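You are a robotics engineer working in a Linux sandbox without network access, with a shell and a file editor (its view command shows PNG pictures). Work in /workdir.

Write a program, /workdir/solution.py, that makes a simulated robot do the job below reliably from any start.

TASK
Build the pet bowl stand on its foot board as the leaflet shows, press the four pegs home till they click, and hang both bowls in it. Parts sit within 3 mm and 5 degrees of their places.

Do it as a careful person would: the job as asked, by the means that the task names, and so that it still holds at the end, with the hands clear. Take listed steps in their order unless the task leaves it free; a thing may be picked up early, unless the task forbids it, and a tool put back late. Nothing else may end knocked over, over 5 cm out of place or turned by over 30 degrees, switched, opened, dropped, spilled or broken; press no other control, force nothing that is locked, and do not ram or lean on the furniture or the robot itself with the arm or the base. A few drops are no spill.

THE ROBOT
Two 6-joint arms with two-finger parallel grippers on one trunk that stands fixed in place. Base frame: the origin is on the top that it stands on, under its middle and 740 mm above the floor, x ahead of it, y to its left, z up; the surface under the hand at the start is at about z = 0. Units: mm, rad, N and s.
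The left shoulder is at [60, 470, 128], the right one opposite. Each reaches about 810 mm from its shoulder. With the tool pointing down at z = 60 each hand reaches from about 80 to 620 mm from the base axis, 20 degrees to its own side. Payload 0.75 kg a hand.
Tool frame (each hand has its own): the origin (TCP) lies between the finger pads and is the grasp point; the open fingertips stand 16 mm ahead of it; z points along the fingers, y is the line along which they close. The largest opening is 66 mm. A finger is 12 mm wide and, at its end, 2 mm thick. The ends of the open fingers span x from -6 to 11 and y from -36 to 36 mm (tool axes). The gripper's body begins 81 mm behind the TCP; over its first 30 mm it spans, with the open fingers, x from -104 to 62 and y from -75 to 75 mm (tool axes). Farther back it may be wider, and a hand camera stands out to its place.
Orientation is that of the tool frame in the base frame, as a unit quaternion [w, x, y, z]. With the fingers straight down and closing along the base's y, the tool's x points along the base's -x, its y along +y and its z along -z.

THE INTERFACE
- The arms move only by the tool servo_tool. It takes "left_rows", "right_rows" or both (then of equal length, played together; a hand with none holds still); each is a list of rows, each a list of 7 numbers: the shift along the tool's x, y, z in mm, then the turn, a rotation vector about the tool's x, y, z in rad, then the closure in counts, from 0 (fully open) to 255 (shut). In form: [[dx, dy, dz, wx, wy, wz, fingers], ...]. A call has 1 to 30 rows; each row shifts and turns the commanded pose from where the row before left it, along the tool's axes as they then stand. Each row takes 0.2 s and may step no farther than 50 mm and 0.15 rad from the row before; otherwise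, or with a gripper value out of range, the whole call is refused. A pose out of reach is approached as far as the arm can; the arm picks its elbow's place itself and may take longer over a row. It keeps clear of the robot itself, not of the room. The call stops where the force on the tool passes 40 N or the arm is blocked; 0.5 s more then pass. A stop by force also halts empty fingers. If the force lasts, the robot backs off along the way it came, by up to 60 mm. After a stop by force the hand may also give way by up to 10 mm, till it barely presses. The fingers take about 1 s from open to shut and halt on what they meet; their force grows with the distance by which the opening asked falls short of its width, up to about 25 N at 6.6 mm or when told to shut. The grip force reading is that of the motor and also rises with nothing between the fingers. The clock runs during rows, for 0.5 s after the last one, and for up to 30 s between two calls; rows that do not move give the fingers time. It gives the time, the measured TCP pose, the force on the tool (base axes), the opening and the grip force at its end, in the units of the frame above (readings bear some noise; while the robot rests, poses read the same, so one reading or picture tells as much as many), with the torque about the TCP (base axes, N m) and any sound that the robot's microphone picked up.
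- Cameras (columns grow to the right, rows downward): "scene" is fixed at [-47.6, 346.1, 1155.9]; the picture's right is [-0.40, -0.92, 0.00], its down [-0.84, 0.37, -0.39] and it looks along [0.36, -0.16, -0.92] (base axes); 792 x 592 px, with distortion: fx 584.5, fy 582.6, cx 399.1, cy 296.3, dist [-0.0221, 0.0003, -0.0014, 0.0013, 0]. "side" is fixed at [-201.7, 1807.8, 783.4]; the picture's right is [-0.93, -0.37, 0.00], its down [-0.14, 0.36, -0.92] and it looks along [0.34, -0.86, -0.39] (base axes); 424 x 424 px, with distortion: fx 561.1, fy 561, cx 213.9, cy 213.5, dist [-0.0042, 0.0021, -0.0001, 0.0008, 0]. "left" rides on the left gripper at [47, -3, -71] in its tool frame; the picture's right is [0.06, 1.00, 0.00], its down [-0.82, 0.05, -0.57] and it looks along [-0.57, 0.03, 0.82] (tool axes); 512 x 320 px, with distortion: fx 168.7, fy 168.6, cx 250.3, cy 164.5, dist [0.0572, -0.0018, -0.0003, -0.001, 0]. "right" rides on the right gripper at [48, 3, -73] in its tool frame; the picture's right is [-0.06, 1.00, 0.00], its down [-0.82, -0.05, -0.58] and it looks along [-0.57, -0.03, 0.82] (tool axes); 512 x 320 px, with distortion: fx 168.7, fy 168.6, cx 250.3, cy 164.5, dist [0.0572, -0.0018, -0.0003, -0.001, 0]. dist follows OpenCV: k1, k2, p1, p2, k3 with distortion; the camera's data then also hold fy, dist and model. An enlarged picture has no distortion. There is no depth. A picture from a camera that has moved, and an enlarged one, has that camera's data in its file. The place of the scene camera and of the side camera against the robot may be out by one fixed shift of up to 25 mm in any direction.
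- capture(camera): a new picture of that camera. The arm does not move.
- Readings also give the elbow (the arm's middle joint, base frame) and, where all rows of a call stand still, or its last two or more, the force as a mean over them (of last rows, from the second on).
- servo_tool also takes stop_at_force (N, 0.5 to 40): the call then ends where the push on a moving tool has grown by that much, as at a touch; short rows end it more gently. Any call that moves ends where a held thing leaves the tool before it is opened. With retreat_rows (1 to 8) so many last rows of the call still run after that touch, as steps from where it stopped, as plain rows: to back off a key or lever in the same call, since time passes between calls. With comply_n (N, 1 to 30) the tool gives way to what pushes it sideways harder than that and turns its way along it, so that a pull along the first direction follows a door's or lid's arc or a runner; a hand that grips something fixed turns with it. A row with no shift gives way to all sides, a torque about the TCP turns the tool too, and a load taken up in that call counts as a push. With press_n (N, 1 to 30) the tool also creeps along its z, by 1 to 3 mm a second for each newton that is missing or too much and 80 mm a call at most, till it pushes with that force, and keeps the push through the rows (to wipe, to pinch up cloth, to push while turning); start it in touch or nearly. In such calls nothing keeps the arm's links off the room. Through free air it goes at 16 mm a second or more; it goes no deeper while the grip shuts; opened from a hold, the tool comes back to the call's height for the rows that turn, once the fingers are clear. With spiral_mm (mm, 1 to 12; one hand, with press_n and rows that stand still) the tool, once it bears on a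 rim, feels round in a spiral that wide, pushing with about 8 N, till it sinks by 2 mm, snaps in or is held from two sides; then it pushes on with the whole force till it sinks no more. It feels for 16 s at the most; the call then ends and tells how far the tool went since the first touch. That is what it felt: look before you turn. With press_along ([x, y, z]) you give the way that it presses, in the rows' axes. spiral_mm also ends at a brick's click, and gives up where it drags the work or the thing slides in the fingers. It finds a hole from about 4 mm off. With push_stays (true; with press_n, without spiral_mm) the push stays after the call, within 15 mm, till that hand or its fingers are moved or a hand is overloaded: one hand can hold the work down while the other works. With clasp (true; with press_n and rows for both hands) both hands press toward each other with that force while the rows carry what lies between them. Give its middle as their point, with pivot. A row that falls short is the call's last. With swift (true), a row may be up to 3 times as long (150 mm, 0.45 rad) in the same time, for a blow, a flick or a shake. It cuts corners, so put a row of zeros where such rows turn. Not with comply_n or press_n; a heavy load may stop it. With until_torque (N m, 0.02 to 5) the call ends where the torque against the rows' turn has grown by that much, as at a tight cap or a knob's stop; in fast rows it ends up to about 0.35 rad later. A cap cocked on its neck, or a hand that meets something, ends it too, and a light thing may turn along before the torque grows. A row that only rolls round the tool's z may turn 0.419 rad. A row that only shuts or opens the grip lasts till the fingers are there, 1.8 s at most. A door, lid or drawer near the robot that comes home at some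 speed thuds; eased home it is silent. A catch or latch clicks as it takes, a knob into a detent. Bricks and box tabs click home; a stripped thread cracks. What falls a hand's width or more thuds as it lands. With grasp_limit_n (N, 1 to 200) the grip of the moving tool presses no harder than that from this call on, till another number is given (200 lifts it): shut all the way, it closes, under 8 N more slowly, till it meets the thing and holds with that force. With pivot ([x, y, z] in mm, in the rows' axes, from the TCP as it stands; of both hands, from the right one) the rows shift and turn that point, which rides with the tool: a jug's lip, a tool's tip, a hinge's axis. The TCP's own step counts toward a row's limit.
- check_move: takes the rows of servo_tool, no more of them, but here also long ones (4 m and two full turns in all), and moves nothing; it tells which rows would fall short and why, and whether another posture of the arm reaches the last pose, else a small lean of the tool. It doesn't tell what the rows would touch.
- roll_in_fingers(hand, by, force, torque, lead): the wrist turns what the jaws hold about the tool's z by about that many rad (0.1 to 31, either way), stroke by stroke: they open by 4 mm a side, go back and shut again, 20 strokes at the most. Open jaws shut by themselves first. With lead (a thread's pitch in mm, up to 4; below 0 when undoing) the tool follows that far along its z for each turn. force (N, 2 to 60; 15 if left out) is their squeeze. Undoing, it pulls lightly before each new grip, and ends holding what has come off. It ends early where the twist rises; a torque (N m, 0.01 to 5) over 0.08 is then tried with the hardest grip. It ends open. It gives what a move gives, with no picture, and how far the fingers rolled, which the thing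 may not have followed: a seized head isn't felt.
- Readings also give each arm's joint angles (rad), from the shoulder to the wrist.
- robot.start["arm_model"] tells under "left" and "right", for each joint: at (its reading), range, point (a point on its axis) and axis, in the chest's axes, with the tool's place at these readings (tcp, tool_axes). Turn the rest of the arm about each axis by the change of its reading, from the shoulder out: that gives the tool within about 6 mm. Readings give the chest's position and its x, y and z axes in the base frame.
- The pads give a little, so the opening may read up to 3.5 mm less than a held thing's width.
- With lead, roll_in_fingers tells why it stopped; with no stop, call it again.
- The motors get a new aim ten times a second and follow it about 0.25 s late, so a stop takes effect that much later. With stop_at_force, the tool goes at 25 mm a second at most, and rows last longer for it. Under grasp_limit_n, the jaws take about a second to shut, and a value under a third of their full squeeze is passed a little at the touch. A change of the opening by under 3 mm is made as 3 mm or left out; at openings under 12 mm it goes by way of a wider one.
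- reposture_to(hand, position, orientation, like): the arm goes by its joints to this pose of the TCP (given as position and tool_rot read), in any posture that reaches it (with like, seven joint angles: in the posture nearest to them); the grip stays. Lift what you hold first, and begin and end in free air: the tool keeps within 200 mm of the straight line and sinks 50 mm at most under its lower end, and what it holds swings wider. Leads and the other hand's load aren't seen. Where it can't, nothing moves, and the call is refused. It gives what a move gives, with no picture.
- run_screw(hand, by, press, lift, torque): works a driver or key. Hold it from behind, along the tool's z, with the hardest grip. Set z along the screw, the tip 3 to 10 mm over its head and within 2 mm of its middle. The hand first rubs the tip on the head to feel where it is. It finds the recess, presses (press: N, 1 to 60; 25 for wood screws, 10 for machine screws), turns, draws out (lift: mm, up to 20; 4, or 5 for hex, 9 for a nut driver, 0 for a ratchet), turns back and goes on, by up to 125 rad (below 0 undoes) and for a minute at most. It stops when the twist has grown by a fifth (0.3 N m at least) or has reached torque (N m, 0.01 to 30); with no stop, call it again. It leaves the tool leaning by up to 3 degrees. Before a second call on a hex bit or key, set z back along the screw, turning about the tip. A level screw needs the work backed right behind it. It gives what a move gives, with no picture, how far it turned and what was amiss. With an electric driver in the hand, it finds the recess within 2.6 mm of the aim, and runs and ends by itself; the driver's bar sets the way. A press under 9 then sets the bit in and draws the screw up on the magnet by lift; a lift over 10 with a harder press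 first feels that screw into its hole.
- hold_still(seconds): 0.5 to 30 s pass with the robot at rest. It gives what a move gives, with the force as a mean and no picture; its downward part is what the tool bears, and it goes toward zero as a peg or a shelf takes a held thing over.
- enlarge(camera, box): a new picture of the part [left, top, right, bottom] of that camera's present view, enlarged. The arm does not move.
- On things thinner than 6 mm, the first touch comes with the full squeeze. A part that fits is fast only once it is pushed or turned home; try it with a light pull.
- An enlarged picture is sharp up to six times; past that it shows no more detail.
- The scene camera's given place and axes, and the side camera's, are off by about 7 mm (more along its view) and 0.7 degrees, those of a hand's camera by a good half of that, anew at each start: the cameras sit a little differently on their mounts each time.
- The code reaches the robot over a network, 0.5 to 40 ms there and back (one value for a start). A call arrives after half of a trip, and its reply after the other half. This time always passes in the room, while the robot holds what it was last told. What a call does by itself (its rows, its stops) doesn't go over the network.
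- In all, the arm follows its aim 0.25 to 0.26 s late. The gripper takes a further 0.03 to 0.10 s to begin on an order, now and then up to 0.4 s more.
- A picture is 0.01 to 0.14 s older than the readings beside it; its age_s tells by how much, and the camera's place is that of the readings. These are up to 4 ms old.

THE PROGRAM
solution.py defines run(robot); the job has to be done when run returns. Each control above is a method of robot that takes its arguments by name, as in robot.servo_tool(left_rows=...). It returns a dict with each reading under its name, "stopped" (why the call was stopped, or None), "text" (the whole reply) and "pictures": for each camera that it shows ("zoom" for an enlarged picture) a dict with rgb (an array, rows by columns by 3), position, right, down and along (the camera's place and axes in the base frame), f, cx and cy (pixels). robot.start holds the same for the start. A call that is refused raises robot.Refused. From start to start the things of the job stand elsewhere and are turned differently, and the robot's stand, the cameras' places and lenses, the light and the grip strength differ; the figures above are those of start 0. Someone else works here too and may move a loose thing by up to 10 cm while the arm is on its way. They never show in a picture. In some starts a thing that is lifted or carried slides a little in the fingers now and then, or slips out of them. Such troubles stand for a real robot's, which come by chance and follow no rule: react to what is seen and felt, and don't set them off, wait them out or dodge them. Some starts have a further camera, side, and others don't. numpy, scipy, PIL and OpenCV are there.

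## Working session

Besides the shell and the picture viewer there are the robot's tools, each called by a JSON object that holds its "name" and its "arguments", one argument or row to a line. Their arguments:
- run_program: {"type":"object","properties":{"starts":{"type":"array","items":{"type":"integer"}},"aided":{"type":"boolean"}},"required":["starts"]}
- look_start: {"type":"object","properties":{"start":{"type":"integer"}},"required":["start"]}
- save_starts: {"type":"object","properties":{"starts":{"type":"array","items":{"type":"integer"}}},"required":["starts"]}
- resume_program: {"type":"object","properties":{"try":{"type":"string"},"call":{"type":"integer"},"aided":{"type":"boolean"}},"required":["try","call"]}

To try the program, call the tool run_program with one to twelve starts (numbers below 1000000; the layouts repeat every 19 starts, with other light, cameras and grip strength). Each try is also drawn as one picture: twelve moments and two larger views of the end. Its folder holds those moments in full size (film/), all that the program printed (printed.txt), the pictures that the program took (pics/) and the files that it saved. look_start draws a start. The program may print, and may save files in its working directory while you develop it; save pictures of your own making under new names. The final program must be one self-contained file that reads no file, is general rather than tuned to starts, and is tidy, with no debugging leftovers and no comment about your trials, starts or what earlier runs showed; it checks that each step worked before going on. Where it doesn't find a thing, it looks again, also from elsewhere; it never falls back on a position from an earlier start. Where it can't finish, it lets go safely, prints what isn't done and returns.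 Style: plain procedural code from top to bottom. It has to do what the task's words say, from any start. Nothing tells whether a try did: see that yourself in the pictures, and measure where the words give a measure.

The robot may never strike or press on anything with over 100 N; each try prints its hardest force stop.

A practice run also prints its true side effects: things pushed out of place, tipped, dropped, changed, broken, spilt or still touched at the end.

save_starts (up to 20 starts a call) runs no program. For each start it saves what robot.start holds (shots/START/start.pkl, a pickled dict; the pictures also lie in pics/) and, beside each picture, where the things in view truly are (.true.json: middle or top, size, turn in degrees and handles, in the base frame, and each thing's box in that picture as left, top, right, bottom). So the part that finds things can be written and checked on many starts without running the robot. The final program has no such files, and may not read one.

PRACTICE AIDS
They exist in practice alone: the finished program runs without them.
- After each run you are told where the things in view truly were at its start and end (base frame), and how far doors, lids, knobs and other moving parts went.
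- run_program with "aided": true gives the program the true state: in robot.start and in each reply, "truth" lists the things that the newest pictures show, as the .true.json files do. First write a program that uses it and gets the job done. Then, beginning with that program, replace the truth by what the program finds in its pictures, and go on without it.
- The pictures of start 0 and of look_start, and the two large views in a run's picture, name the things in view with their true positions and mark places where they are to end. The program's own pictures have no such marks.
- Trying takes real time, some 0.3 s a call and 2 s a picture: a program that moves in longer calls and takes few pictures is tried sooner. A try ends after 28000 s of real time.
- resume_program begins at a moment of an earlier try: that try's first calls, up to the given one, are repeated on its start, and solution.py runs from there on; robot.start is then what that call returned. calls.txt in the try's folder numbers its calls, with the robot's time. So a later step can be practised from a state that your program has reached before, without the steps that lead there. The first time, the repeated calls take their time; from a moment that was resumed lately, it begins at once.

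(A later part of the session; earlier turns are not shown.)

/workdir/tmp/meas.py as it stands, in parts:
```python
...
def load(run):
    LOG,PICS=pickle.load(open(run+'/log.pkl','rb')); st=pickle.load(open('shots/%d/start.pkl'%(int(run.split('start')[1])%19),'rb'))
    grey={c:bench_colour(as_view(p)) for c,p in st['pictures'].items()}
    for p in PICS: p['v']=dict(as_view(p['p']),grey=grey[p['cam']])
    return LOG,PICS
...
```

```bash
cd /workdir && cat src/x_dev.py tmp/dev.py tmp/m.py build.sh tmp/lg.sh tmp/mos.py tmp/sim.py; ls runs | tail -20
```

```text
# ================================================================ DEV ONLY
import pickle, time, os, sys, traceback, copy
np.set_printoptions(suppress=True, linewidth=200, precision=1)
DEV = dict(calls=[], n=0, out=None, t0=time.process_time(), w0=time.time())
def log(*a):
    if DEV['out'] is None: DEV['out'] = open('dbg.txt', 'w')
    print('%3d %5.0f' % (DEV['n'], state['reply']['t'] if state else 0), *a, file=DEV['out'], flush=True)
def tw(T):
    x = untwist(T); return np.r_[x[:3], np.degrees(x[3:])]
def sd(C):
    x = np.sqrt(np.abs(np.diag(C))); return np.r_[x[:3], np.degrees(x[3:])]
class Rec:
    def __init__(s, robot): s.r = robot; s.start = robot.start; s.Refused = robot.Refused
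    def __getattr__(s, k):
        def f(**kw):
            r = getattr(s.r, k)(**kw); DEV['n'] += 1
            DEV['calls'].append((k, kw, {a: b if a != 'pictures' else {c: {x: y for x, y in p.items() if x != 'rgb'} for c, p in b.items()} for a, b in r.items()}))
            if 'text' in r and not r.get('pictures'):
                head = [l for l in r['text'].split('\n') if not l.startswith(('t:', 'left', 'right', 'chest', 'stops so', 'truth'))]
                if head: log('REPLY', k, head)
            if r.get('truth'): DEV['truth'] = r['truth']
            return r
        return f
def overlay(view, shape, T, colour, walls=None):
    k = 2 if view['rgb'].shape[1] <= 512 else 1
    if 'dbg' not in view:
        view['dbg'] = cv2.resize(view['rgb'].clip(0, 255).astype(np.uint8), None, fx=k, fy=k); view['n'] = DEV['n']
    for u in edges_in_view(view, shape, T, walls)[3]:
        x, y = np.round((u + .5) * k - .5).astype(int); view["dbg"][y:y + 2, x:x + 2] = colour
    os.makedirs('dbg', exist_ok=True); cv2.imwrite('dbg/%03d.jpg' % view['n'], view['dbg'][..., ::-1], [cv2.IMWRITE_JPEG_QUALITY, 92, cv2.IMWRITE_JPEG_SAMPLING_FACTOR, cv2.IMWRITE_JPEG_SAMPLING_FACTOR_444])
_observe, _refine = observe, refine
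def refine(views, shape, T, prior, cov, walls=None, *a):
    r = _refine(views, shape, T, prior, cov, walls, *a); DEV['fit'] = (r, walls, shape); return r
def observe(view, name, *a, **k):
    DEV['fit'] = None; X, _, C = relative(name, view['frame']); T = locate(name); V = locate(view['frame'])
    ok = _observe(view, name, *a, **k)
    if DEV['fit']:
        (U, post, share), walls, shape = DEV['fit']; v = dict(view, T=V)
        if not ok: overlay(v, shape, T, (255, 0, 255), walls)
        overlay(v, shape, U, (0, 0, 255) if ok else (255, 0, 0), walls); view['dbg'], view['n'] = v['dbg'], v['n']
        log('   obs', view['frame'][:5], name, ok, '%.2f' % share, tw(inv(T) @ U), 'prior', sd(C))
    return ok
def checkpoint(tag):
    pickle.dump(({k: v for k, v in state.items() if k != 'robot'}, things, arms, DEV['n']), open('ck_%d.pkl' % DEV['n'], 'wb')); log('CHECKPOINT', tag)
def restore(robot, path):
    s, t, a, DEV['n'] = pickle.load(open(path, 'rb'))
    for d, e in ((state, s), (things, t), (arms, a)): d.clear(); d.update(e)
    state['robot'] = robot
    if 'left_position' in robot.start: note_reply(robot.start)
def report():
    for n in parts(): log('  part', n, locate(n)[:3, 3], locate(n)[2, :3], things[n]['parent'], 'LOST' if things[n]['lost'] else '')
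    for h in SIDE: log('  arm', h, np.degrees(arms[h]['offsets']), 'base', tw(inv(pose(SHOULDER[h])) @ things[h + ' base']['T'] @ pose(SHOULDER[h])), 'mount', tw(inv(arms[h]['mount']) @ things[h + ' camera']['T']), 'lag', (arms[h]['lag'] * 1e3).round().astype(int).tolist())
def traced(name):
    f = globals()[name]
    def g(*a, **k):
        t = time.process_time(); r = f(*a, **k)
        short = lambda x: x if isinstance(x, (str, bool, int, type(None))) else round(float(x), 1) if isinstance(x, (float, np.floating)) else bool(x) if isinstance(x, np.bool_) else '.'
        log(name, *[short(x) for x in a], '->', short(r), 'cpu %.1f' % (time.process_time() - t) if time.process_time() - t > .5 else ''); return r
    globals()[name] = g
def run(robot):
    robot = Rec(robot)
    try:
        main(robot)
    except Exception:
        log(traceback.format_exc()); print(traceback.format_exc()[-600:])
    finally:
        pickle.dump(DEV['calls'], open('calls.pkl', 'wb'))
        if state: report(); checkpoint('end')
        print('cpu %.0f wall %.0f' % (time.process_time() - DEV['t0'], time.time() - DEV['w0']))
for n in ('survey','calibrate','travel','settle_twin','close_in','take','slide','insert','pick','pass_on','put_down','place','grip'): traced(n)
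_settle,_dip,_bear=settle,dip,bear_down
def settle(hand,T,point,within,*a):
    n=DEV['n']; m0=shortfall(hand,T,point); r=_settle(hand,T,point,within,*a); m=shortfall(hand,T,point)
    log('  settle',r,DEV['n']-n,np.r_[m0[:3],np.degrees(m0[3:])],'->',np.r_[m[:3],np.degrees(m[3:])]); return r
def where(hand):
    n=held(hand); i=DEV.get('seat')
    return '' if n is None or i is None else (tw(inv(seat_pose(i))@locate(n)),'F',state['reply'][hand+'_contact_force'])
def dip(hand,point,d):
    r=_dip(hand,point,d); log('  dip %.1f'%d,r,*where(hand)); return r
def bear_down(hand,T,point,f,*a):
    r=_bear(hand,T,point,f,*a); log('  bear',f,r,*where(hand)); return r
def do(kind,count=9):
    for _ in range(count):
        seats=[i for i,s in enumerate(SEATS) if s['kind']==kind and i not in state['seated']]
        if not seats: return
        step=plan(kind,seats)
        if step is None: log('NO PLAN'); return
        log('STEP',{k:v for k,v in step.items() if k in ('do','hand','name','seat','cost','chain','opening')}); DEV['seat']=step.get('seat')
        r={'pick':pick,'pass':pass_on,'put down':put_down,'place':place}[step['do']](step)
        if step['do']=='place' and not r: log('SEATED',tw(inv(seat_pose(step['seat']))@locate(state['seated'][step['seat']])))
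        if r: print(kind,step['do'],r); state['mishaps'][step['blame']]=state['mishaps'].get(step['blame'],0)+.5
        if any(things[n]['lost'] for n in parts()): survey()
        checkpoint(step['do'])
_feel=feel_in
def feel_in(hand,*a):
    t=state['reply']['t']; r=_feel(hand,*a); log('  feel',*a,r,'%.1f s'%(state['reply']['t']-t),*where(hand)); return r
def where(hand):
    n=held(hand); i=DEV.get('seat')
    return '' if n is None or i is None else (tw(inv(seat_pose(i))@locate(n)),proud(n,i),'F',state['reply'][hand+'_contact_force'])
_slide=slide
def slide(hand,*a,**k):
    r=_slide(hand,*a,**k)
    if k.get('free') is False: log('  lower',r,*where(hand))
    return r
_lu,_lg,_sl=line_up,let_go,see_load
def line_up(hand,*a):
    r=_lu(hand,*a); log('  lined',a[-1],'tilt %.0f'%tilt_of(locate(hand)),*where(hand)); return r
def let_go(hand,*a):
    log('  letgo',*where(hand)); return _lg(hand,*a)
def main(robot):
    restore(robot,'/workdir/runs/017_start0/ck_247.pkl')
    do('long rail',6); do('end rail',6); do('cross rail',4); do('top',4)
#!/bin/sh
# ./build.sh            final program
# ./build.sh tmp/m.py   dev program with main(robot) in that file (tmp/dev.py holds the tracing)
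cd /workdir
if [ -n "$1" ]; then cat src/[a-w]_*.py src/x_dev.py tmp/dev.py "$1" > solution.py; else cat src/[a-w]_*.py > solution.py; fi
python3 -m py_compile solution.py && rm -rf __pycache__
#!/bin/bash
# tmp/lg.sh run [from to]
awk -v a=${2:-0} -v b=${3:-99999} '$1>=a && $1<=b' runs/$1/dbg.txt | grep -E "STEP|REPLY|dip|bear|feel|SEATED|turned|lined|lower|letgo|False [0-9]\.[0-9]|press|-> [a-z]|NO PLAN|LOST" | sed -e "s/np.float64//; s/'//g; s/  */ /g" | cut -c1-150
import cv2,numpy as np,sys,glob
run=sys.argv[1]; ns=sys.argv[2:]; ims=[]
for n in ns:
    f=glob.glob(f'runs/{run}/dbg/{int(n):03d}.jpg') or glob.glob(f'runs/{run}/pics/{int(n):03d}_*.png'); im=cv2.imread(f[0])
    W,H=(960,600) if len(ns)<=4 else (640,400)
    k=min(W/im.shape[1],H/im.shape[0]); im=cv2.resize(im,None,fx=k,fy=k,interpolation=cv2.INTER_AREA); o=np.zeros((H,W,3),np.uint8); o[:im.shape[0],:im.shape[1]]=im[:H,:W]
    cv2.putText(o,n,(5,22),0,.7,(0,255,0),2); ims.append(o)
c=2 if len(ns)<=4 else 3
while len(ims)%c: ims.append(ims[0]*0)
cv2.imwrite('tmp/o.png',np.vstack([np.hstack(ims[i:i+c]) for i in range(0,len(ims),c)]))
exec(open('tmp/meas.py').read())
KIND={'foot board':'board','stand leg':'leg','long rail':'long rail','end rail':'end rail','narrow cross rail':'cross rail','two-hole stand top':'top','steel pet bowl':'bowl','dark peg':'peg'}
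class Fake:
    def __init__(s,st): s.start=st
def world(k):
    """belief from the saved start picture by the program's own finder + truth"""
    st=pickle.load(open('shots/%d/start.pkl'%k,'rb')); begin(Fake(st)); state.update(seated={0:'board'},mishaps={})
    tr=json.load(open('shots/%d/pics/000_scene.true.json'%k))['things']
    return st,tr
def fill(k):
    st,tr=world(k); rng=np.random.default_rng(k)
    for t in tr:
        kind=KIND[t['name']]; c=np.array(t['centre'])
        if t['tilt']>45:
            T=pose([c[0],c[1],0])@turned(EZ,t['yaw']-90)@SHAPES[kind]['rests'][0]
            if kind=='leg': T=T@turned(EZ,rng.choice([180,90]))
        else: T=pose(c)@turned(EZ,t['yaw'])
        hang(missing(kind)[0],None,T,doubt(1,1),kind=kind,lost=False,built=False)
    v=state['lens']['scene']; v['frame']='scene camera'
    state['fixtures']=find_leaflet(v,unexplained(v))
def play_plan(k,verbose=True):
    fill(k); out=[]; t0=time.time()
    for kind in ['leg','long rail','end rail','cross rail','top','peg','bowl']:
        while True:
            seats=[i for i,s in enumerate(SEATS) if s['kind']==kind and i not in state['seated']]
            if not seats or (kind=='peg' and len(seats)==1): break
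            t=time.time(); s=plan(kind,seats); dt=time.time()-t
            if s is None: out.append('NONE(%s)'%kind); 
            if s is None:
                h=next((h for h in SIDE if held(h)),None)
                n=held(h) if h else [n for n in parts(kind) if n not in state['seated'].values()][0]
                things[n].update(parent=None,T=seat_pose(seats[0])); state['seated'][seats[0]]=n; continue
            h=s['hand']; tag='(%.0fs)'%dt if dt>3 else ''
            if s['do']=='pick':
                out.append('|%s %s%.0f c%.1f%s'%(kind[:2],h[0].upper(),tilt_of(locate(s['name'])@s['grasp']['T']),s['cost'],tag))
                things[s['name']].update(parent=h,T=inv(s['grasp']['T'])); arms[h]['width']=s['grasp']['width']
            elif s['do']=='pass':
                n=held(h); things[n].update(parent=OTHER[h],T=inv(s['grasp']['T'])); arms[OTHER[h]]['width']=s['grasp']['width']; out.append('pass'+tag)
            elif s['do']=='put down':
                things[held(h)].update(parent=None,T=s['at']); out.append('put'+tag)
            else:
                n=held(h); P=seat_pose(s['seat']); out.append('>%s%.0f%s'%(h[0].upper(),tilt_of(P@inv(s['turn'])@inv(things[n]['T'])),tag))
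                things[n].update(parent=None,T=P); state['seated'][s['seat']]=n
            if len(out)>90: break
    print(k,len(state['fixtures']),' '.join(out),'%.0fs'%(time.time()-t0),flush=True)
if __name__=='__main__' and len(sys.argv)>1:
    for k in sys.argv[1:]: play_plan(int(k))
006_start7
006_start9
007_start9
008_start9
009_start9
010_start9
011_start9
012_start0
012_start9
013_start0
013_start9
014_start9
015_start9
016_start9
017_start0
017_start2
017_start7
017_start9
018_start0
019_start0
```

```bash
cd /workdir && tmp/lg.sh 019_start0 300 545 | cut -c1-170 | head -120
```

```text
309 374 lined [ 0. -0.] tilt 18 [-0.3 0.5 30.8 -0.6 0.1 -0.5] [31.1 30.6] F [-2.1, 5.6, -1.6]
310 375 dip 7.6 None [ 0.2 -1.5 28.9 -0.3 0. -0.5] [29. 28.8] F [-2.4, 5.8, 5.8]
311 376 dip 5.5 None [ 0.2 -2. 28.8 -0.3 -0. -0.5] [28.7 28.8] F [-0.1, 5.3, 8.9]
313 378 lower None [-0.4 -0.9 33.5 -0.3 0.2 -0.1] [34. 33.] F [0.2, -0.3, -5.4]
321 383 lined [0.3 0.1] tilt 18 [ 0.7 0. 31.2 -0.5 -0.2 0. ] [30.7 31.8] F [-0.9, 3.1, -1.3]
322 384 dip 7.2 None [-0. -0.6 24. 0.7 -0.1 -0.2] [23.8 24.3] F [-0.7, 4.5, 1.0]
323 384 obs left board False 0.64 [-0. -0.1 -0. -0. 0. -0. ] prior [0.6 0.5 0.5 0.2 0.2 0.1]
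324 386 lower None [ 1.2 -0.4 17.1 -0.5 -0.1 0.2] [16.9 17.3] F [0.8, -4.8, 9.6]
326 389 lower None [ 1.7 -2.3 18.3 -1.3 -0.8 -0.1] [16.3 20.3] F [-2.9, 0.2, 25.9]
328 391 lower None [ 1.3 -3.1 18.1 -1.9 -0.9 -0.2] [16. 20.1] F [-1.7, -0.2, 20.4]
330 394 lower None [ 1.4 -2.4 17.7 -1.9 -0.5 0.2] [16.5 18.9] F [-3.1, 2.4, 18.6]
332 395 lower None [-1.8 -0.1 33.3 -0.2 0.4 -0.1] [34.4 32.3] F [0.1, 1.6, -5.6]
343 403 lined [-0.3 0.2] tilt 39 [-0.5 -0.1 31.9 -1. 0.2 -0.1] [32.4 31.4] F [0.2, -8.0, -0.4]
344 405 dip 7.9 None [-0.4 -0.3 25. 0.1 -0.1 -0.2] [24.8 25.2] F [1.5, -1.4, 4.9]
345 406 dip 1.7 None [-0.4 -0.1 24.7 0.1 -0.1 -0.2] [24.5 24.9] F [0.9, -0.3, 4.5]
347 406 REPLY servo_tool [the left tool went since the first touch: [0.1, -0.1, -6.8], stopped in row 2 (left hand): it sank and bears again, or is he
348 411 feel 4 3 None 4.8 s [ 0.4 -0.1 17.8 -0. 0.2 -0.4] [18.3 17.3] F [-0.4, 1.5, 0.7]
352 413 lower None [-0.5 0.3 31.6 -0. 0.1 0.1] [31.8 31.5] F [0.6, -2.0, -3.3]
364 422 lined [0.7 0.5] tilt 44 [ 0.4 0.6 30.4 -1.1 0.2 0.6] [31. 29.9] F [-0.8, -3.2, 1.2]
365 424 dip 6.4 None [ 1. 1. 21.8 0.8 0.2 0.6] [22.2 21.3] F [-0.8, 1.3, 1.3]
367 425 lower None [-0.6 -1.4 12. 0.1 -0. 0.2] [12. 12.] F [-0.1, -0.5, 3.9]
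369 427 lower None [ 0.7 -1.1 3.7 -0.2 -0.1 0.3] [3.5 3.8] F [-1.8, 0.5, 6.8]
371 428 lower None [ 0.5 -1.3 2.2 -0.4 -0.3 0.2] [1.5 2.8] F [-1.0, -4.4, 6.4]
373 430 lower None [ 0.2 -0.9 2.3 -0.5 -0.3 -0. ] [1.7 2.9] F [-1.2, -5.2, 6.8]
375 431 lower None [ 0.3 -0.9 2.3 -0.4 -0.3 -0.1] [1.7 2.9] F [-1.3, -3.4, 8.0]
377 433 lower None [ 0.7 -1.3 2.4 -0.5 -0.7 0.2] [0.7 4. ] F [-4.6, 0.1, 15.5]
379 435 lower None [-1.7 -1.2 30.7 0. 0.3 0. ] [31.5 30. ] F [-0.6, 1.4, -5.3]
390 443 lined [-0.4 -0.6] tilt 42 [-0.9 -0.9 30.8 -0.8 0. -0. ] [30.9 30.7] F [1.3, -2.1, -4.2]
391 444 dip 7.2 None [-0.2 -1.5 24.7 0.4 -0.2 -0.1] [24.2 25.2] F [-0.5, 3.3, 4.3]
392 445 dip 1.7 None [-0. -1.3 23.3 0.7 -0.2 -0. ] [22.9 23.7] F [-1.6, 3.0, 2.8]
394 447 lower None [ 1.2 -0.1 15.5 -0.9 -0. 0.6] [15.4 15.6] F [1.6, -5.4, 5.7]
396 449 lower None [ 1.7 -3. 16.9 -1.6 -0.8 0.2] [15.1 18.7] F [-3.7, 2.7, 18.0]
398 451 lower None [ 1. -3.4 19.8 -1.8 -0.9 0.3] [17.6 22. ] F [-2.9, 1.4, 18.6]
400 453 lower None [ 0.6 -2.6 23. -2.6 -0. 1.1] [23.1 23. ] F [-4.2, 4.3, 20.3]
402 455 lower None [-1.6 0.8 31.2 -0.2 0.4 0.3] [32.1 30.4] F [-0.2, 0.7, 1.0]
403 455 obs left leg 2 False 0.49 [-1.3 0.2 0.2 0.1 -0.8 0.2] prior [0.9 1. 0.6 0.7 0.7 0.8]
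410 460 obs left leg 2 False 0.40 [-0. -0.1 -0. 0. -0.1 -0. ] prior [0.4 0.4 0.4 0.2 0.2 0.4]
410 460 obs left long rail 1 False 0.44 [ 0.1 -0.1 -0.4 -0. 0. 0. ] prior [0.4 0.1 0.4 0.2 0.4 0.1]
415 465 lined [-0.3 0. ] tilt 50 [-0.5 0.3 30.8 -0.7 0.3 0.3] [31.5 30.1] F [-1.6, -3.9, -1.3]
416 466 dip 6.6 None [-0.4 -0.5 26.9 0.1 -0.2 0.1] [26.5 27.4] F [-2.0, 0.7, 7.2]
417 467 dip 3.9 None [-0.5 -0.8 26.8 0.2 -0.3 -0. ] [26.1 27.6] F [-3.5, 2.8, 11.4]
419 467 REPLY servo_tool [the left tool went since the first touch: [-2.5, 4.4, -4.6], stopped in row 2 (left hand): it sank and bears again, or is he
420 480 feel 4 3 None 12.2 s [-2.3 3.3 21.1 -0. 2.5 -0.3] [26.9 15.4] F [-0.1, 1.5, -2.3]
422 480 obs left leg 2 False 0.57 [-1.3 -0. -0. 0.1 -1.4 0. ] prior [0.8 0.8 0.3 0.7 0.7 0.8]
424 482 lower None [-0.3 -2.2 58.6 0. 0. -0.7] [58.7 58.6] F [0.9, 0.2, -5.9]
424 482 insert left long rail 1 5 -> does not go in cpu 5.8
424 482 place . -> does not go in cpu 6.5
424 482 STEP {do: pass, hand: left, cost: (3.267797549539348), chain: [(left, 152), (right, 40), (left, 0)]}
441 511 STEP {do: put down, hand: right, opening: 41.0, cost: (1.660873813078473), chain: [(right, 152), (left, 38)]}
445 517 dip 4.9 None
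445 517 letgo
449 521 STEP {do: pick, hand: left, name: end rail 2, opening: 42, cost: (0.0002753663294749596), chain: [(left, 0)]}
460 534 STEP {do: place, hand: left, seat: 7, opening: 40.8, cost: (0.018308050988050648), chain: [(left, 60)]}
463 539 obs left leg 4 False 0.60 [-0.5 0.1 0.4 -0. -0.1 -0. ] prior [0.3 0.3 0.7 0.2 0.2 0.3]
467 542 obs scene end rail 2 False 0.20 [-0. -0.4 0.1 -0.7 0. -0. ] prior [0.2 0.3 0.5 1. 0.3 0.1]
475 548 lined [0. 0.] tilt 5 [ 0.1 0.4 32.2 0.4 0.8 0.2] [32.9 31.4] F [-1.5, 5.5, -2.4]
476 550 dip 7.9 None [-0.5 -0.4 23.4 0.2 -1.4 0.2] [22.1 24.8] F [-0.8, 4.2, -0.9]
478 552 lower None [-1.2 0.1 16.2 -0.3 0.7 0.2] [16.9 15.6] F [2.0, -4.9, 6.1]
480 554 lower None [-1.2 -0.2 7.9 0. 0.4 -0.2] [8.3 7.6] F [0.1, 6.1, -0.1]
482 557 lower None [-1.7 0.2 -0.2 0.1 0.5 0.2] [ 0.2 -0.6] F [-2.0, 4.7, 1.0]
484 559 lower None [-0.4 -0.5 33.6 -0. 0.1 -0.1] [33.7 33.6] F [0.0, 6.0, -4.0]
485 559 obs left long rail 2 False 0.36 [-0.4 -0.4 0.3 0. -0.1 -0.2] prior [0.3 0.5 0.4 0.2 0.1 0.1]
486 559 obs scene end rail 2 False 0.42 [ 0.2 0.7 -0.5 1.6 0.5 0.1] prior [0.4 0.3 0.7 1.1 1. 0.2]
491 563 obs left end rail 2 False 0.62 [ 0.2 -0.1 -0.3 -0.1 0.8 -0. ] prior [0.3 0.2 0.5 1.1 1. 0.2]
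492 564 lined [ 0.2 -0.7] tilt 10 [-0.1 -0.6 32.8 0.5 0.4 0.5] [33.3 32.4] F [-0.1, -6.0, 1.3]
493 566 dip 8.9 None [ 0.9 -0.9 20.3 0.9 -2.5 0.5] [17.9 22.7] F [-0.3, -1.1, 3.2]
494 566 obs left long rail 2 False 0.21 [-0.3 -0.4 -0.3 0. -0. -0.1] prior [0.4 0.5 0.6 0.2 0.1 0.1]
495 567 lower None [-0.3 0.5 10.5 0.2 0.3 0.2] [10.8 10.2] F [0.7, -0.2, 3.8]
496 567 obs left long rail 2 False 0.68 [-0.1 0.7 -0.3 0.4 -0.2 -0.5] prior [0.4 0.6 0.6 0.2 0.1 0.1]
497 570 lower None [-1.4 0.6 2.5 0.1 0.7 -0.1] [3.2 1.9] F [-1.8, 6.4, 1.6]
499 572 lower None [-1.2 0.2 0.2 0.2 0.6 0.1] [ 0.7 -0.4] F [-0.3, 6.5, 1.7]
501 574 lower None [-0.4 0.8 34. 0.1 0.5 -0.1] [34.5 33.6] F [-0.2, 0.5, -5.8]
510 580 lined [0.5 0.2] tilt 24 [ 0.7 0.1 33.3 0. 1.5 0.3] [34.7 31.8] F [1.1, -8.5, 0.2]
511 582 dip 8.3 None [ 2.1 0.4 21.4 -0. -1.5 -0. ] [19.9 22.8] F [-1.0, 0.9, 0.5]
513 583 lower None [-0.2 0. 11.9 -0.1 -0.1 -0.1] [11.8 12.1] F [1.1, -1.6, 2.3]
515 585 lower None [-0.6 0.7 3.2 0.2 0.3 -0. ] [3.5 3. ] F [0.6, -0.1, 6.5]
517 586 lower None [ 0.5 0.4 -0.8 0. 0.1 -0. ] [-0.7 -0.9] F [-0.9, 2.8, 3.5]
519 589 lower None [-0.7 1. 33.8 0.1 0.2 0.1] [34. 33.6] F [-0.7, 0.8, -5.1]
523 590 obs left leg 3 False 0.53 [-0.1 0.9 -0.1 -0.8 -0.1 -0.1] prior [0.7 0.7 0.4 0.7 0.7 0.8]
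523 590 obs left end rail 2 False 0.62 [ 0.2 -0.2 0.4 0. 0.7 -0. ] prior [0.4 0.1 0.5 0.3 1.4 0.2]
524 591 lined [-0.3 0.3] tilt 33 [-0.4 0.4 33.2 0.3 1.2 0. ] [34.3 32.1] F [1.7, -7.0, 0.0]
525 592 dip 8.6 None [ 0.3 0.1 21.8 0.4 -1.6 0. ] [20.3 23.4] F [-0.2, 0.6, 1.9]
527 594 lower None [-1.2 -0.4 12.2 -0.2 0.2 -0. ] [12.4 12. ] F [0.3, -4.7, 1.8]
529 596 lower None [-1.2 -0.3 5.6 -0.1 0.5 0.1] [6.1 5.1] F [-0.2, 6.9, 3.3]
531 598 lower None [ 0.6 -0.2 -0.1 0. -0. -0.1] [-0.1 -0. ] F [-0.1, 3.2, 4.7]
532 598 obs left end rail 2 False 0.59 [ 1.1 0.2 -0.1 -0.1 1.7 -0.8] prior [1.5 0.2 1.8 0.6 2.5 0.4]
532 598 obs left end rail 2 False 0.47 [-15.9 0.6 9.4 0.4 45.1 -0.1] prior [ 7.2 0.4 7.6 1.2 12.2 1.1]
532 598 letgo [-0.8 -0. -0.4 0.1 -0.1 -0.1] [-0.4 -0.3] F [-0.1, 3.2, 4.7]
536 602 obs left end rail 2 False 0.62 [ 2. -1.4 0.1 0.4 0.1 -2.1] prior [1.3 1.2 0.4 1.6 0.2 1. ]
537 602 obs scene leg 4 False 0.60 [ 0.1 0.1 -0.1 -0.1 -0.5 -0.1] prior [0.3 0.3 0.3 0.2 0.3 0.4]
537 602 obs scene end rail 2 False 0.58 [-0.3 4.1 -0.1 3.3 0.1 8.5] prior [1.2 1.2 0.3 1.6 0.2 1. ]
537 602 SEATED [ 0.8 -0.6 -0. 0. -0. -0.1]
537 602 STEP {do: pick, hand: left, name: end rail 1, opening: 42, cost: (0.38228602810452555), chain: [(left, 1)]}
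543 612 obs left peg 3 False 0.64 [ 0.2 0.6 0.2 0.2 -0.3 0.1] prior [0.7 0.6 0.4 0.7 1.2 1.4]
```

```bash
cd /workdir && python3 tmp/mos.py 019_start0 323 325 329 333 && cp tmp/o.png tmp/o1.png && python3 tmp/mos.py 019_start0 477 481 483 485 && cp tmp/o.png tmp/o2.png
```

```text
(no output)
```

View /workdir/tmp/o1.png

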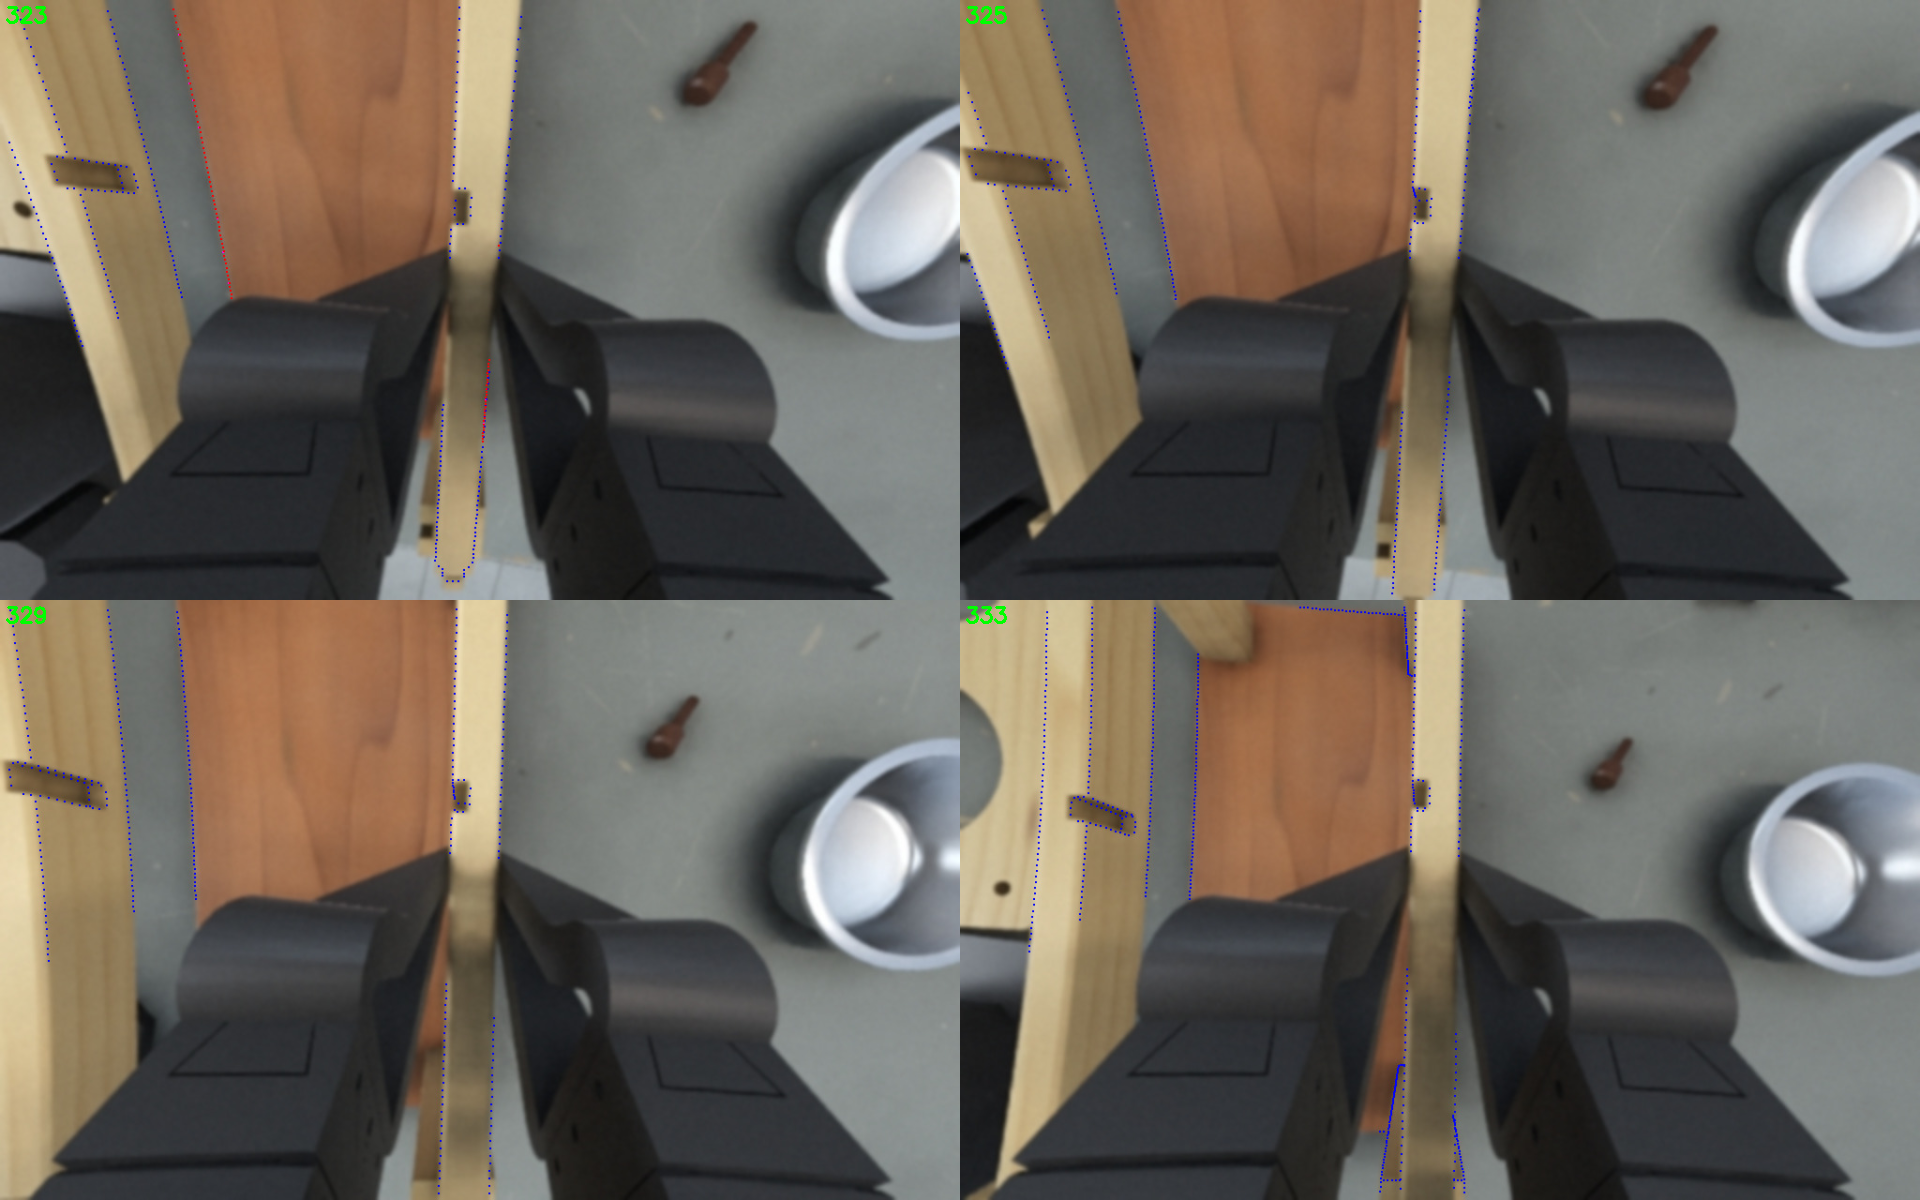

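View /workdir/tmp/o2.png

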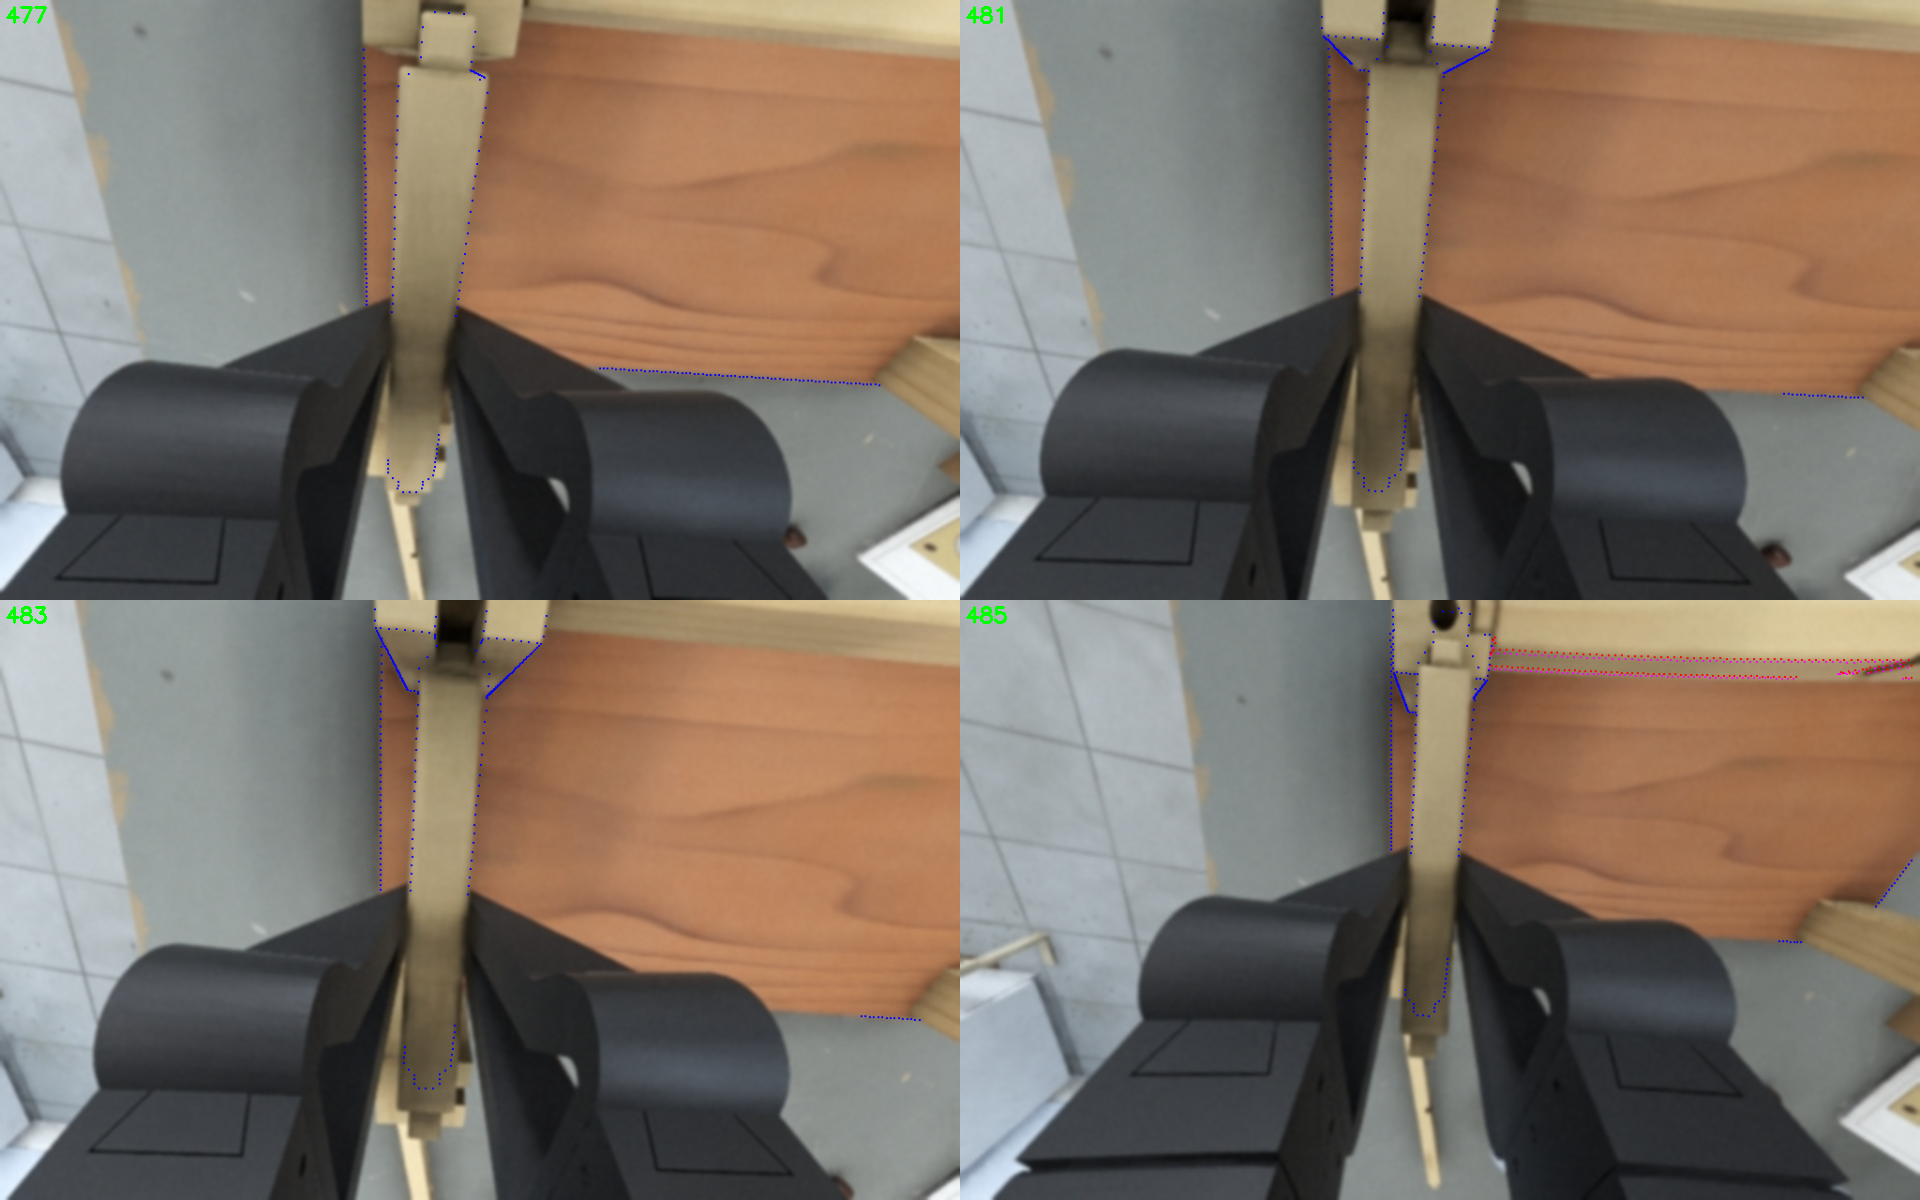

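```bash
cd /workdir && awk '$1>=455 && $1<=486' runs/019_start0/dbg.txt | sed -e "s/np.float64//; s/'//g; s/  */ /g" | grep -v "peg\|bowl\|holder\|slide\|travel" | cut -c1-140; python3 - <<'E'
import json,glob
print(json.dumps(json.load(open('shots/0/pics/000_scene.true.json'))['things'][:3]))
E
```

```text
456 531 obs left end rail 2 True 0.90 [ 0. -0.2 -1.3 -0. 0.1 -0. ] prior [0.3 0.3 0.5 0.2 0.2 0.1]
457 532 settle True 1 [-0.5 0.5 -1.5 -0.1 0.3 0. ] -> [-0.5 0.5 0.3 0.2 0.1 -0.2]
457 532 close_in left end rail 2 . 42 -> None 
458 533 grip left 0 -> 12.8 
458 533 take left end rail 2 . -> True 
460 534 obs left end rail 2 True 0.89 [-0.5 0.3 -4.2 -0.3 4.5 0.6] prior [1.8 0.4 1.8 1.2 2.8 1.2]
460 534 pick . -> None 
460 534 CHECKPOINT pick
460 534 STEP {do: place, hand: left, seat: 7, opening: 40.8, cost: (0.018308050988050648), chain: [(left, 60)]}
462 539 obs left end rail 2 True 0.90 [ 0.1 0.1 -0.5 -0.2 0.4 -0.3] prior [1.5 0.3 1.6 1.1 2.1 0.3]
462 539 obs left long rail 2 True 0.91 [-0.2 1.4 -0.1 0.1 0. -0.2] prior [0.9 1. 1. 0.2 0.2 0.2]
462 539 obs left board True 0.99 [ 1.6 1.1 -0.6 0.4 -0.2 -0.1] prior [1. 0.4 0.9 0.2 0.2 0.1]
463 539 obs left board True 0.98 [-0.1 0.1 -0.1 0.1 -0.1 0. ] prior [0.2 0.2 0.4 0.1 0.1 0.1]
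463 539 obs left leg 4 False 0.60 [-0.5 0.1 0.4 -0. -0.1 -0. ] prior [0.3 0.3 0.7 0.2 0.2 0.3]
463 539 obs left end rail 2 True 0.87 [ 0. 0.1 -0.1 -0. -0. -0. ] prior [0.2 0.2 0.4 1. 0.4 0.2]
463 539 obs left long rail 2 True 0.94 [-0. 0.2 0. -0. 0. -0. ] prior [0.3 0.2 0.5 0.1 0.1 0.1]
464 539 obs scene board True 0.68 [ 0.9 -0.1 0. 0. 0.1 -0.1] prior [0.3 0.3 0.2 0. 0. 0.1]
464 539 obs scene leg 3 True 0.96 [ 0. 0.8 -0.1 0. -0.3 -0.2] prior [0.7 0.7 0.3 0.7 0.7 0.8]
464 539 obs scene leg 4 True 0.75 [-0.5 0.1 -0.1 0.4 -0.2 0. ] prior [0.3 0.3 0.3 0.2 0.1 0.3]
466 542 obs left board True 0.96 [ 0.1 0.3 -0.1 0. -0. -0. ] prior [0.4 0.4 0.5 0.1 0.1 0.1]
466 542 obs left leg 4 True 1.00 [-0.8 0.2 0.5 -0.1 -0.1 -0. ] prior [0.3 0.3 0.6 0.1 0.2 0.2]
466 542 obs left end rail 2 True 0.83 [-0. 0. 0. -0.1 -0.1 0. ] prior [0.1 0.2 0.3 1. 0.3 0.1]
466 542 obs left long rail 1 True 0.88 [-0.2 0.4 -0.1 -0.1 0. 0.2] prior [1. 1. 0.7 0.5 0.4 0.3]
467 542 obs scene board True 0.83 [ 0.1 -0.1 0. 0. 0. -0.2] prior [0.1 0.2 0.2 0. 0. 0.1]
467 542 obs scene leg 3 True 0.96 [ 0. -0. 0. 0.1 -0. -0.1] prior [0.2 0.2 0.3 0.2 0.1 0.7]
467 542 obs scene leg 4 True 0.79 [-0.1 -0.3 -0.1 0.6 -0.3 -0. ] prior [0.1 0.1 0.3 0.1 0.1 0.2]
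467 542 obs scene end rail 2 False 0.20 [-0. -0.4 0.1 -0.7 0. -0. ] prior [0.2 0.3 0.5 1. 0.3 0.1]
471 546 settle True 4 [ 1. 2.2 -1.6 -0.9 -0.4 0.2] -> [ 0.5 0.1 -0.4 -0. -0.5 -0.6]
472 546 obs left board True 0.96 [-0. -0.2 0.2 -0. -0.1 0. ] prior [0.4 0.5 0.5 0.1 0.1 0.1]
472 546 obs left leg 4 True 0.88 [-0.1 0.2 -0.3 -0. -0.1 0. ] prior [0.3 0.2 0.5 0.1 0.1 0.2]
472 546 obs left end rail 2 True 0.87 [-0.1 -0.1 0.1 -0.1 0. 0. ] prior [0.1 0.2 0.3 1. 0.3 0.1]
475 548 settle True 3 [ 0.5 1.5 -0.5 -0.1 -0.5 -0.6] -> [ 0.5 -0.1 0.4 -0.3 -0.4 -0.2]
475 548 lined [0. 0.] tilt 5 [ 0.1 0.4 32.2 0.4 0.8 0.2] [32.9 31.4] F [-1.5, 5.5, -2.4]
476 550 dip 7.9 None [-0.5 -0.4 23.4 0.2 -1.4 0.2] [22.1 24.8] F [-0.8, 4.2, -0.9]
477 550 obs left end rail 2 True 0.88 [ 0. -0. 0.1 -0.1 -0.1 -0. ] prior [1.5 0.2 1.5 1. 2. 0.3]
477 550 obs left board True 1.00 [ 0.3 0.2 -0. 0. -0. 0.1] prior [0.4 0.5 0.6 0.2 0.1 0.1]
478 552 lower None [-1.2 0.1 16.2 -0.3 0.7 0.2] [16.9 15.6] F [2.0, -4.9, 6.1]
479 552 obs left end rail 2 True 0.86 [ 0.3 -0. -0.1 -0.1 5.9 0.1] prior [1.5 0.2 1.5 1. 2. 0.3]
479 552 obs left board True 0.97 [-0.2 0.1 -0. 0. -0. -0. ] prior [0.3 0.5 0.6 0.2 0.1 0.1]
479 552 obs left leg 4 True 1.00 [-0.2 0.1 -0.3 -0. -0.1 -0.1] prior [0.4 0.2 0.6 0.1 0.2 0.2]
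480 554 lower None [-1.2 -0.2 7.9 0. 0.4 -0.2] [8.3 7.6] F [0.1, 6.1, -0.1]
481 554 obs left end rail 2 True 0.78 [-0.7 0.3 -3.2 -0.1 5.6 -0.3] prior [1.5 0.3 1.6 1. 2.1 0.3]
481 554 obs left board True 0.98 [ 0.1 0. 0.1 -0. -0. 0. ] prior [0.4 0.5 0.6 0.2 0.1 0.1]
481 554 obs left leg 4 True 1.00 [ 0. 0. -0.2 -0.1 0. 0. ] prior [0.4 0.2 0.5 0.1 0.2 0.2]
482 557 lower None [-1.7 0.2 -0.2 0.1 0.5 0.2] [ 0.2 -0.6] F [-2.0, 4.7, 1.0]
483 557 obs left end rail 2 True 0.73 [ 0.2 -0.1 -1.3 0.1 4.6 0.1] prior [1.5 0.3 1.6 1.1 2.2 0.3]
483 557 obs left board True 0.94 [ 0. -0.1 0.3 -0. -0.1 0.1] prior [0.4 0.5 0.6 0.1 0.1 0.1]
483 557 obs left leg 4 True 1.00 [-0.1 -0.2 -0.3 -0.3 0. -0.1] prior [0.3 0.2 0.5 0.1 0.1 0.2]
484 559 lower None [-0.4 -0.5 33.6 -0. 0.1 -0.1] [33.7 33.6] F [0.0, 6.0, -4.0]
485 559 obs left board True 0.88 [ 0.3 0.2 0.2 0.1 -0. 0.1] prior [1. 1.2 1. 0.2 0.2 0.3]
485 559 obs left leg 4 True 0.98 [ 0.3 -0.2 -0.3 -0.1 -0. -0.1] prior [1.1 0.7 0.7 0.7 0.7 0.8]
485 559 obs left end rail 2 True 0.70 [ 0.2 0. 0.1 -0.1 0.7 -0.1] prior [0.4 0.2 0.7 1.1 1.3 0.2]
485 559 obs left long rail 2 False 0.36 [-0.4 -0.4 0.3 0. -0.1 -0.2] prior [0.3 0.5 0.4 0.2 0.1 0.1]
486 559 obs scene board True 0.98 [ 0.5 -0.1 0. -0. 0. 0.1] prior [0.4 0.5 0.2 0. 0. 0.1]
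486 559 obs scene leg 4 True 1.00 [ 0.3 0. -0. 0.1 0.1 0.1] prior [0.4 0.3 0.3 0.2 0.3 0.5]
486 559 obs scene end rail 2 False 0.42 [ 0.2 0.7 -0.5 1.6 0.5 0.1] prior [0.4 0.3 0.7 1.1 1. 0.2]
[{"name": "foot board", "centre": [242.0, 259.0, 12.0], "size": [340.0, 170.0, 24.0], "yaw": 8.0, "tilt": 0, "foot_top_z": [0.0, 24.0], "box": [294, 310, 452, 472]}, {"name": "stand leg", "centre": [148.0, -167.0, 15.0], "size": [30.0, 30.0, 107.0], "yaw": -148.0, "tilt": 90, "foot_top_z": [0.0, 30.0], "box": [554, 315, 595, 360]}, {"name": "stand leg", "centre": [264.0, -237.0, 15.0], "size": [30.0, 30.0, 107.0], "yaw": 175.0, "tilt": 90, "foot_top_z": [0.0, 30.0], "box": [550, 266, 602, 290]}]
```

```bash
cd /workdir && python3 tmp/mos.py 019_start0 464 467 307 315
```

```text
(no output)
```

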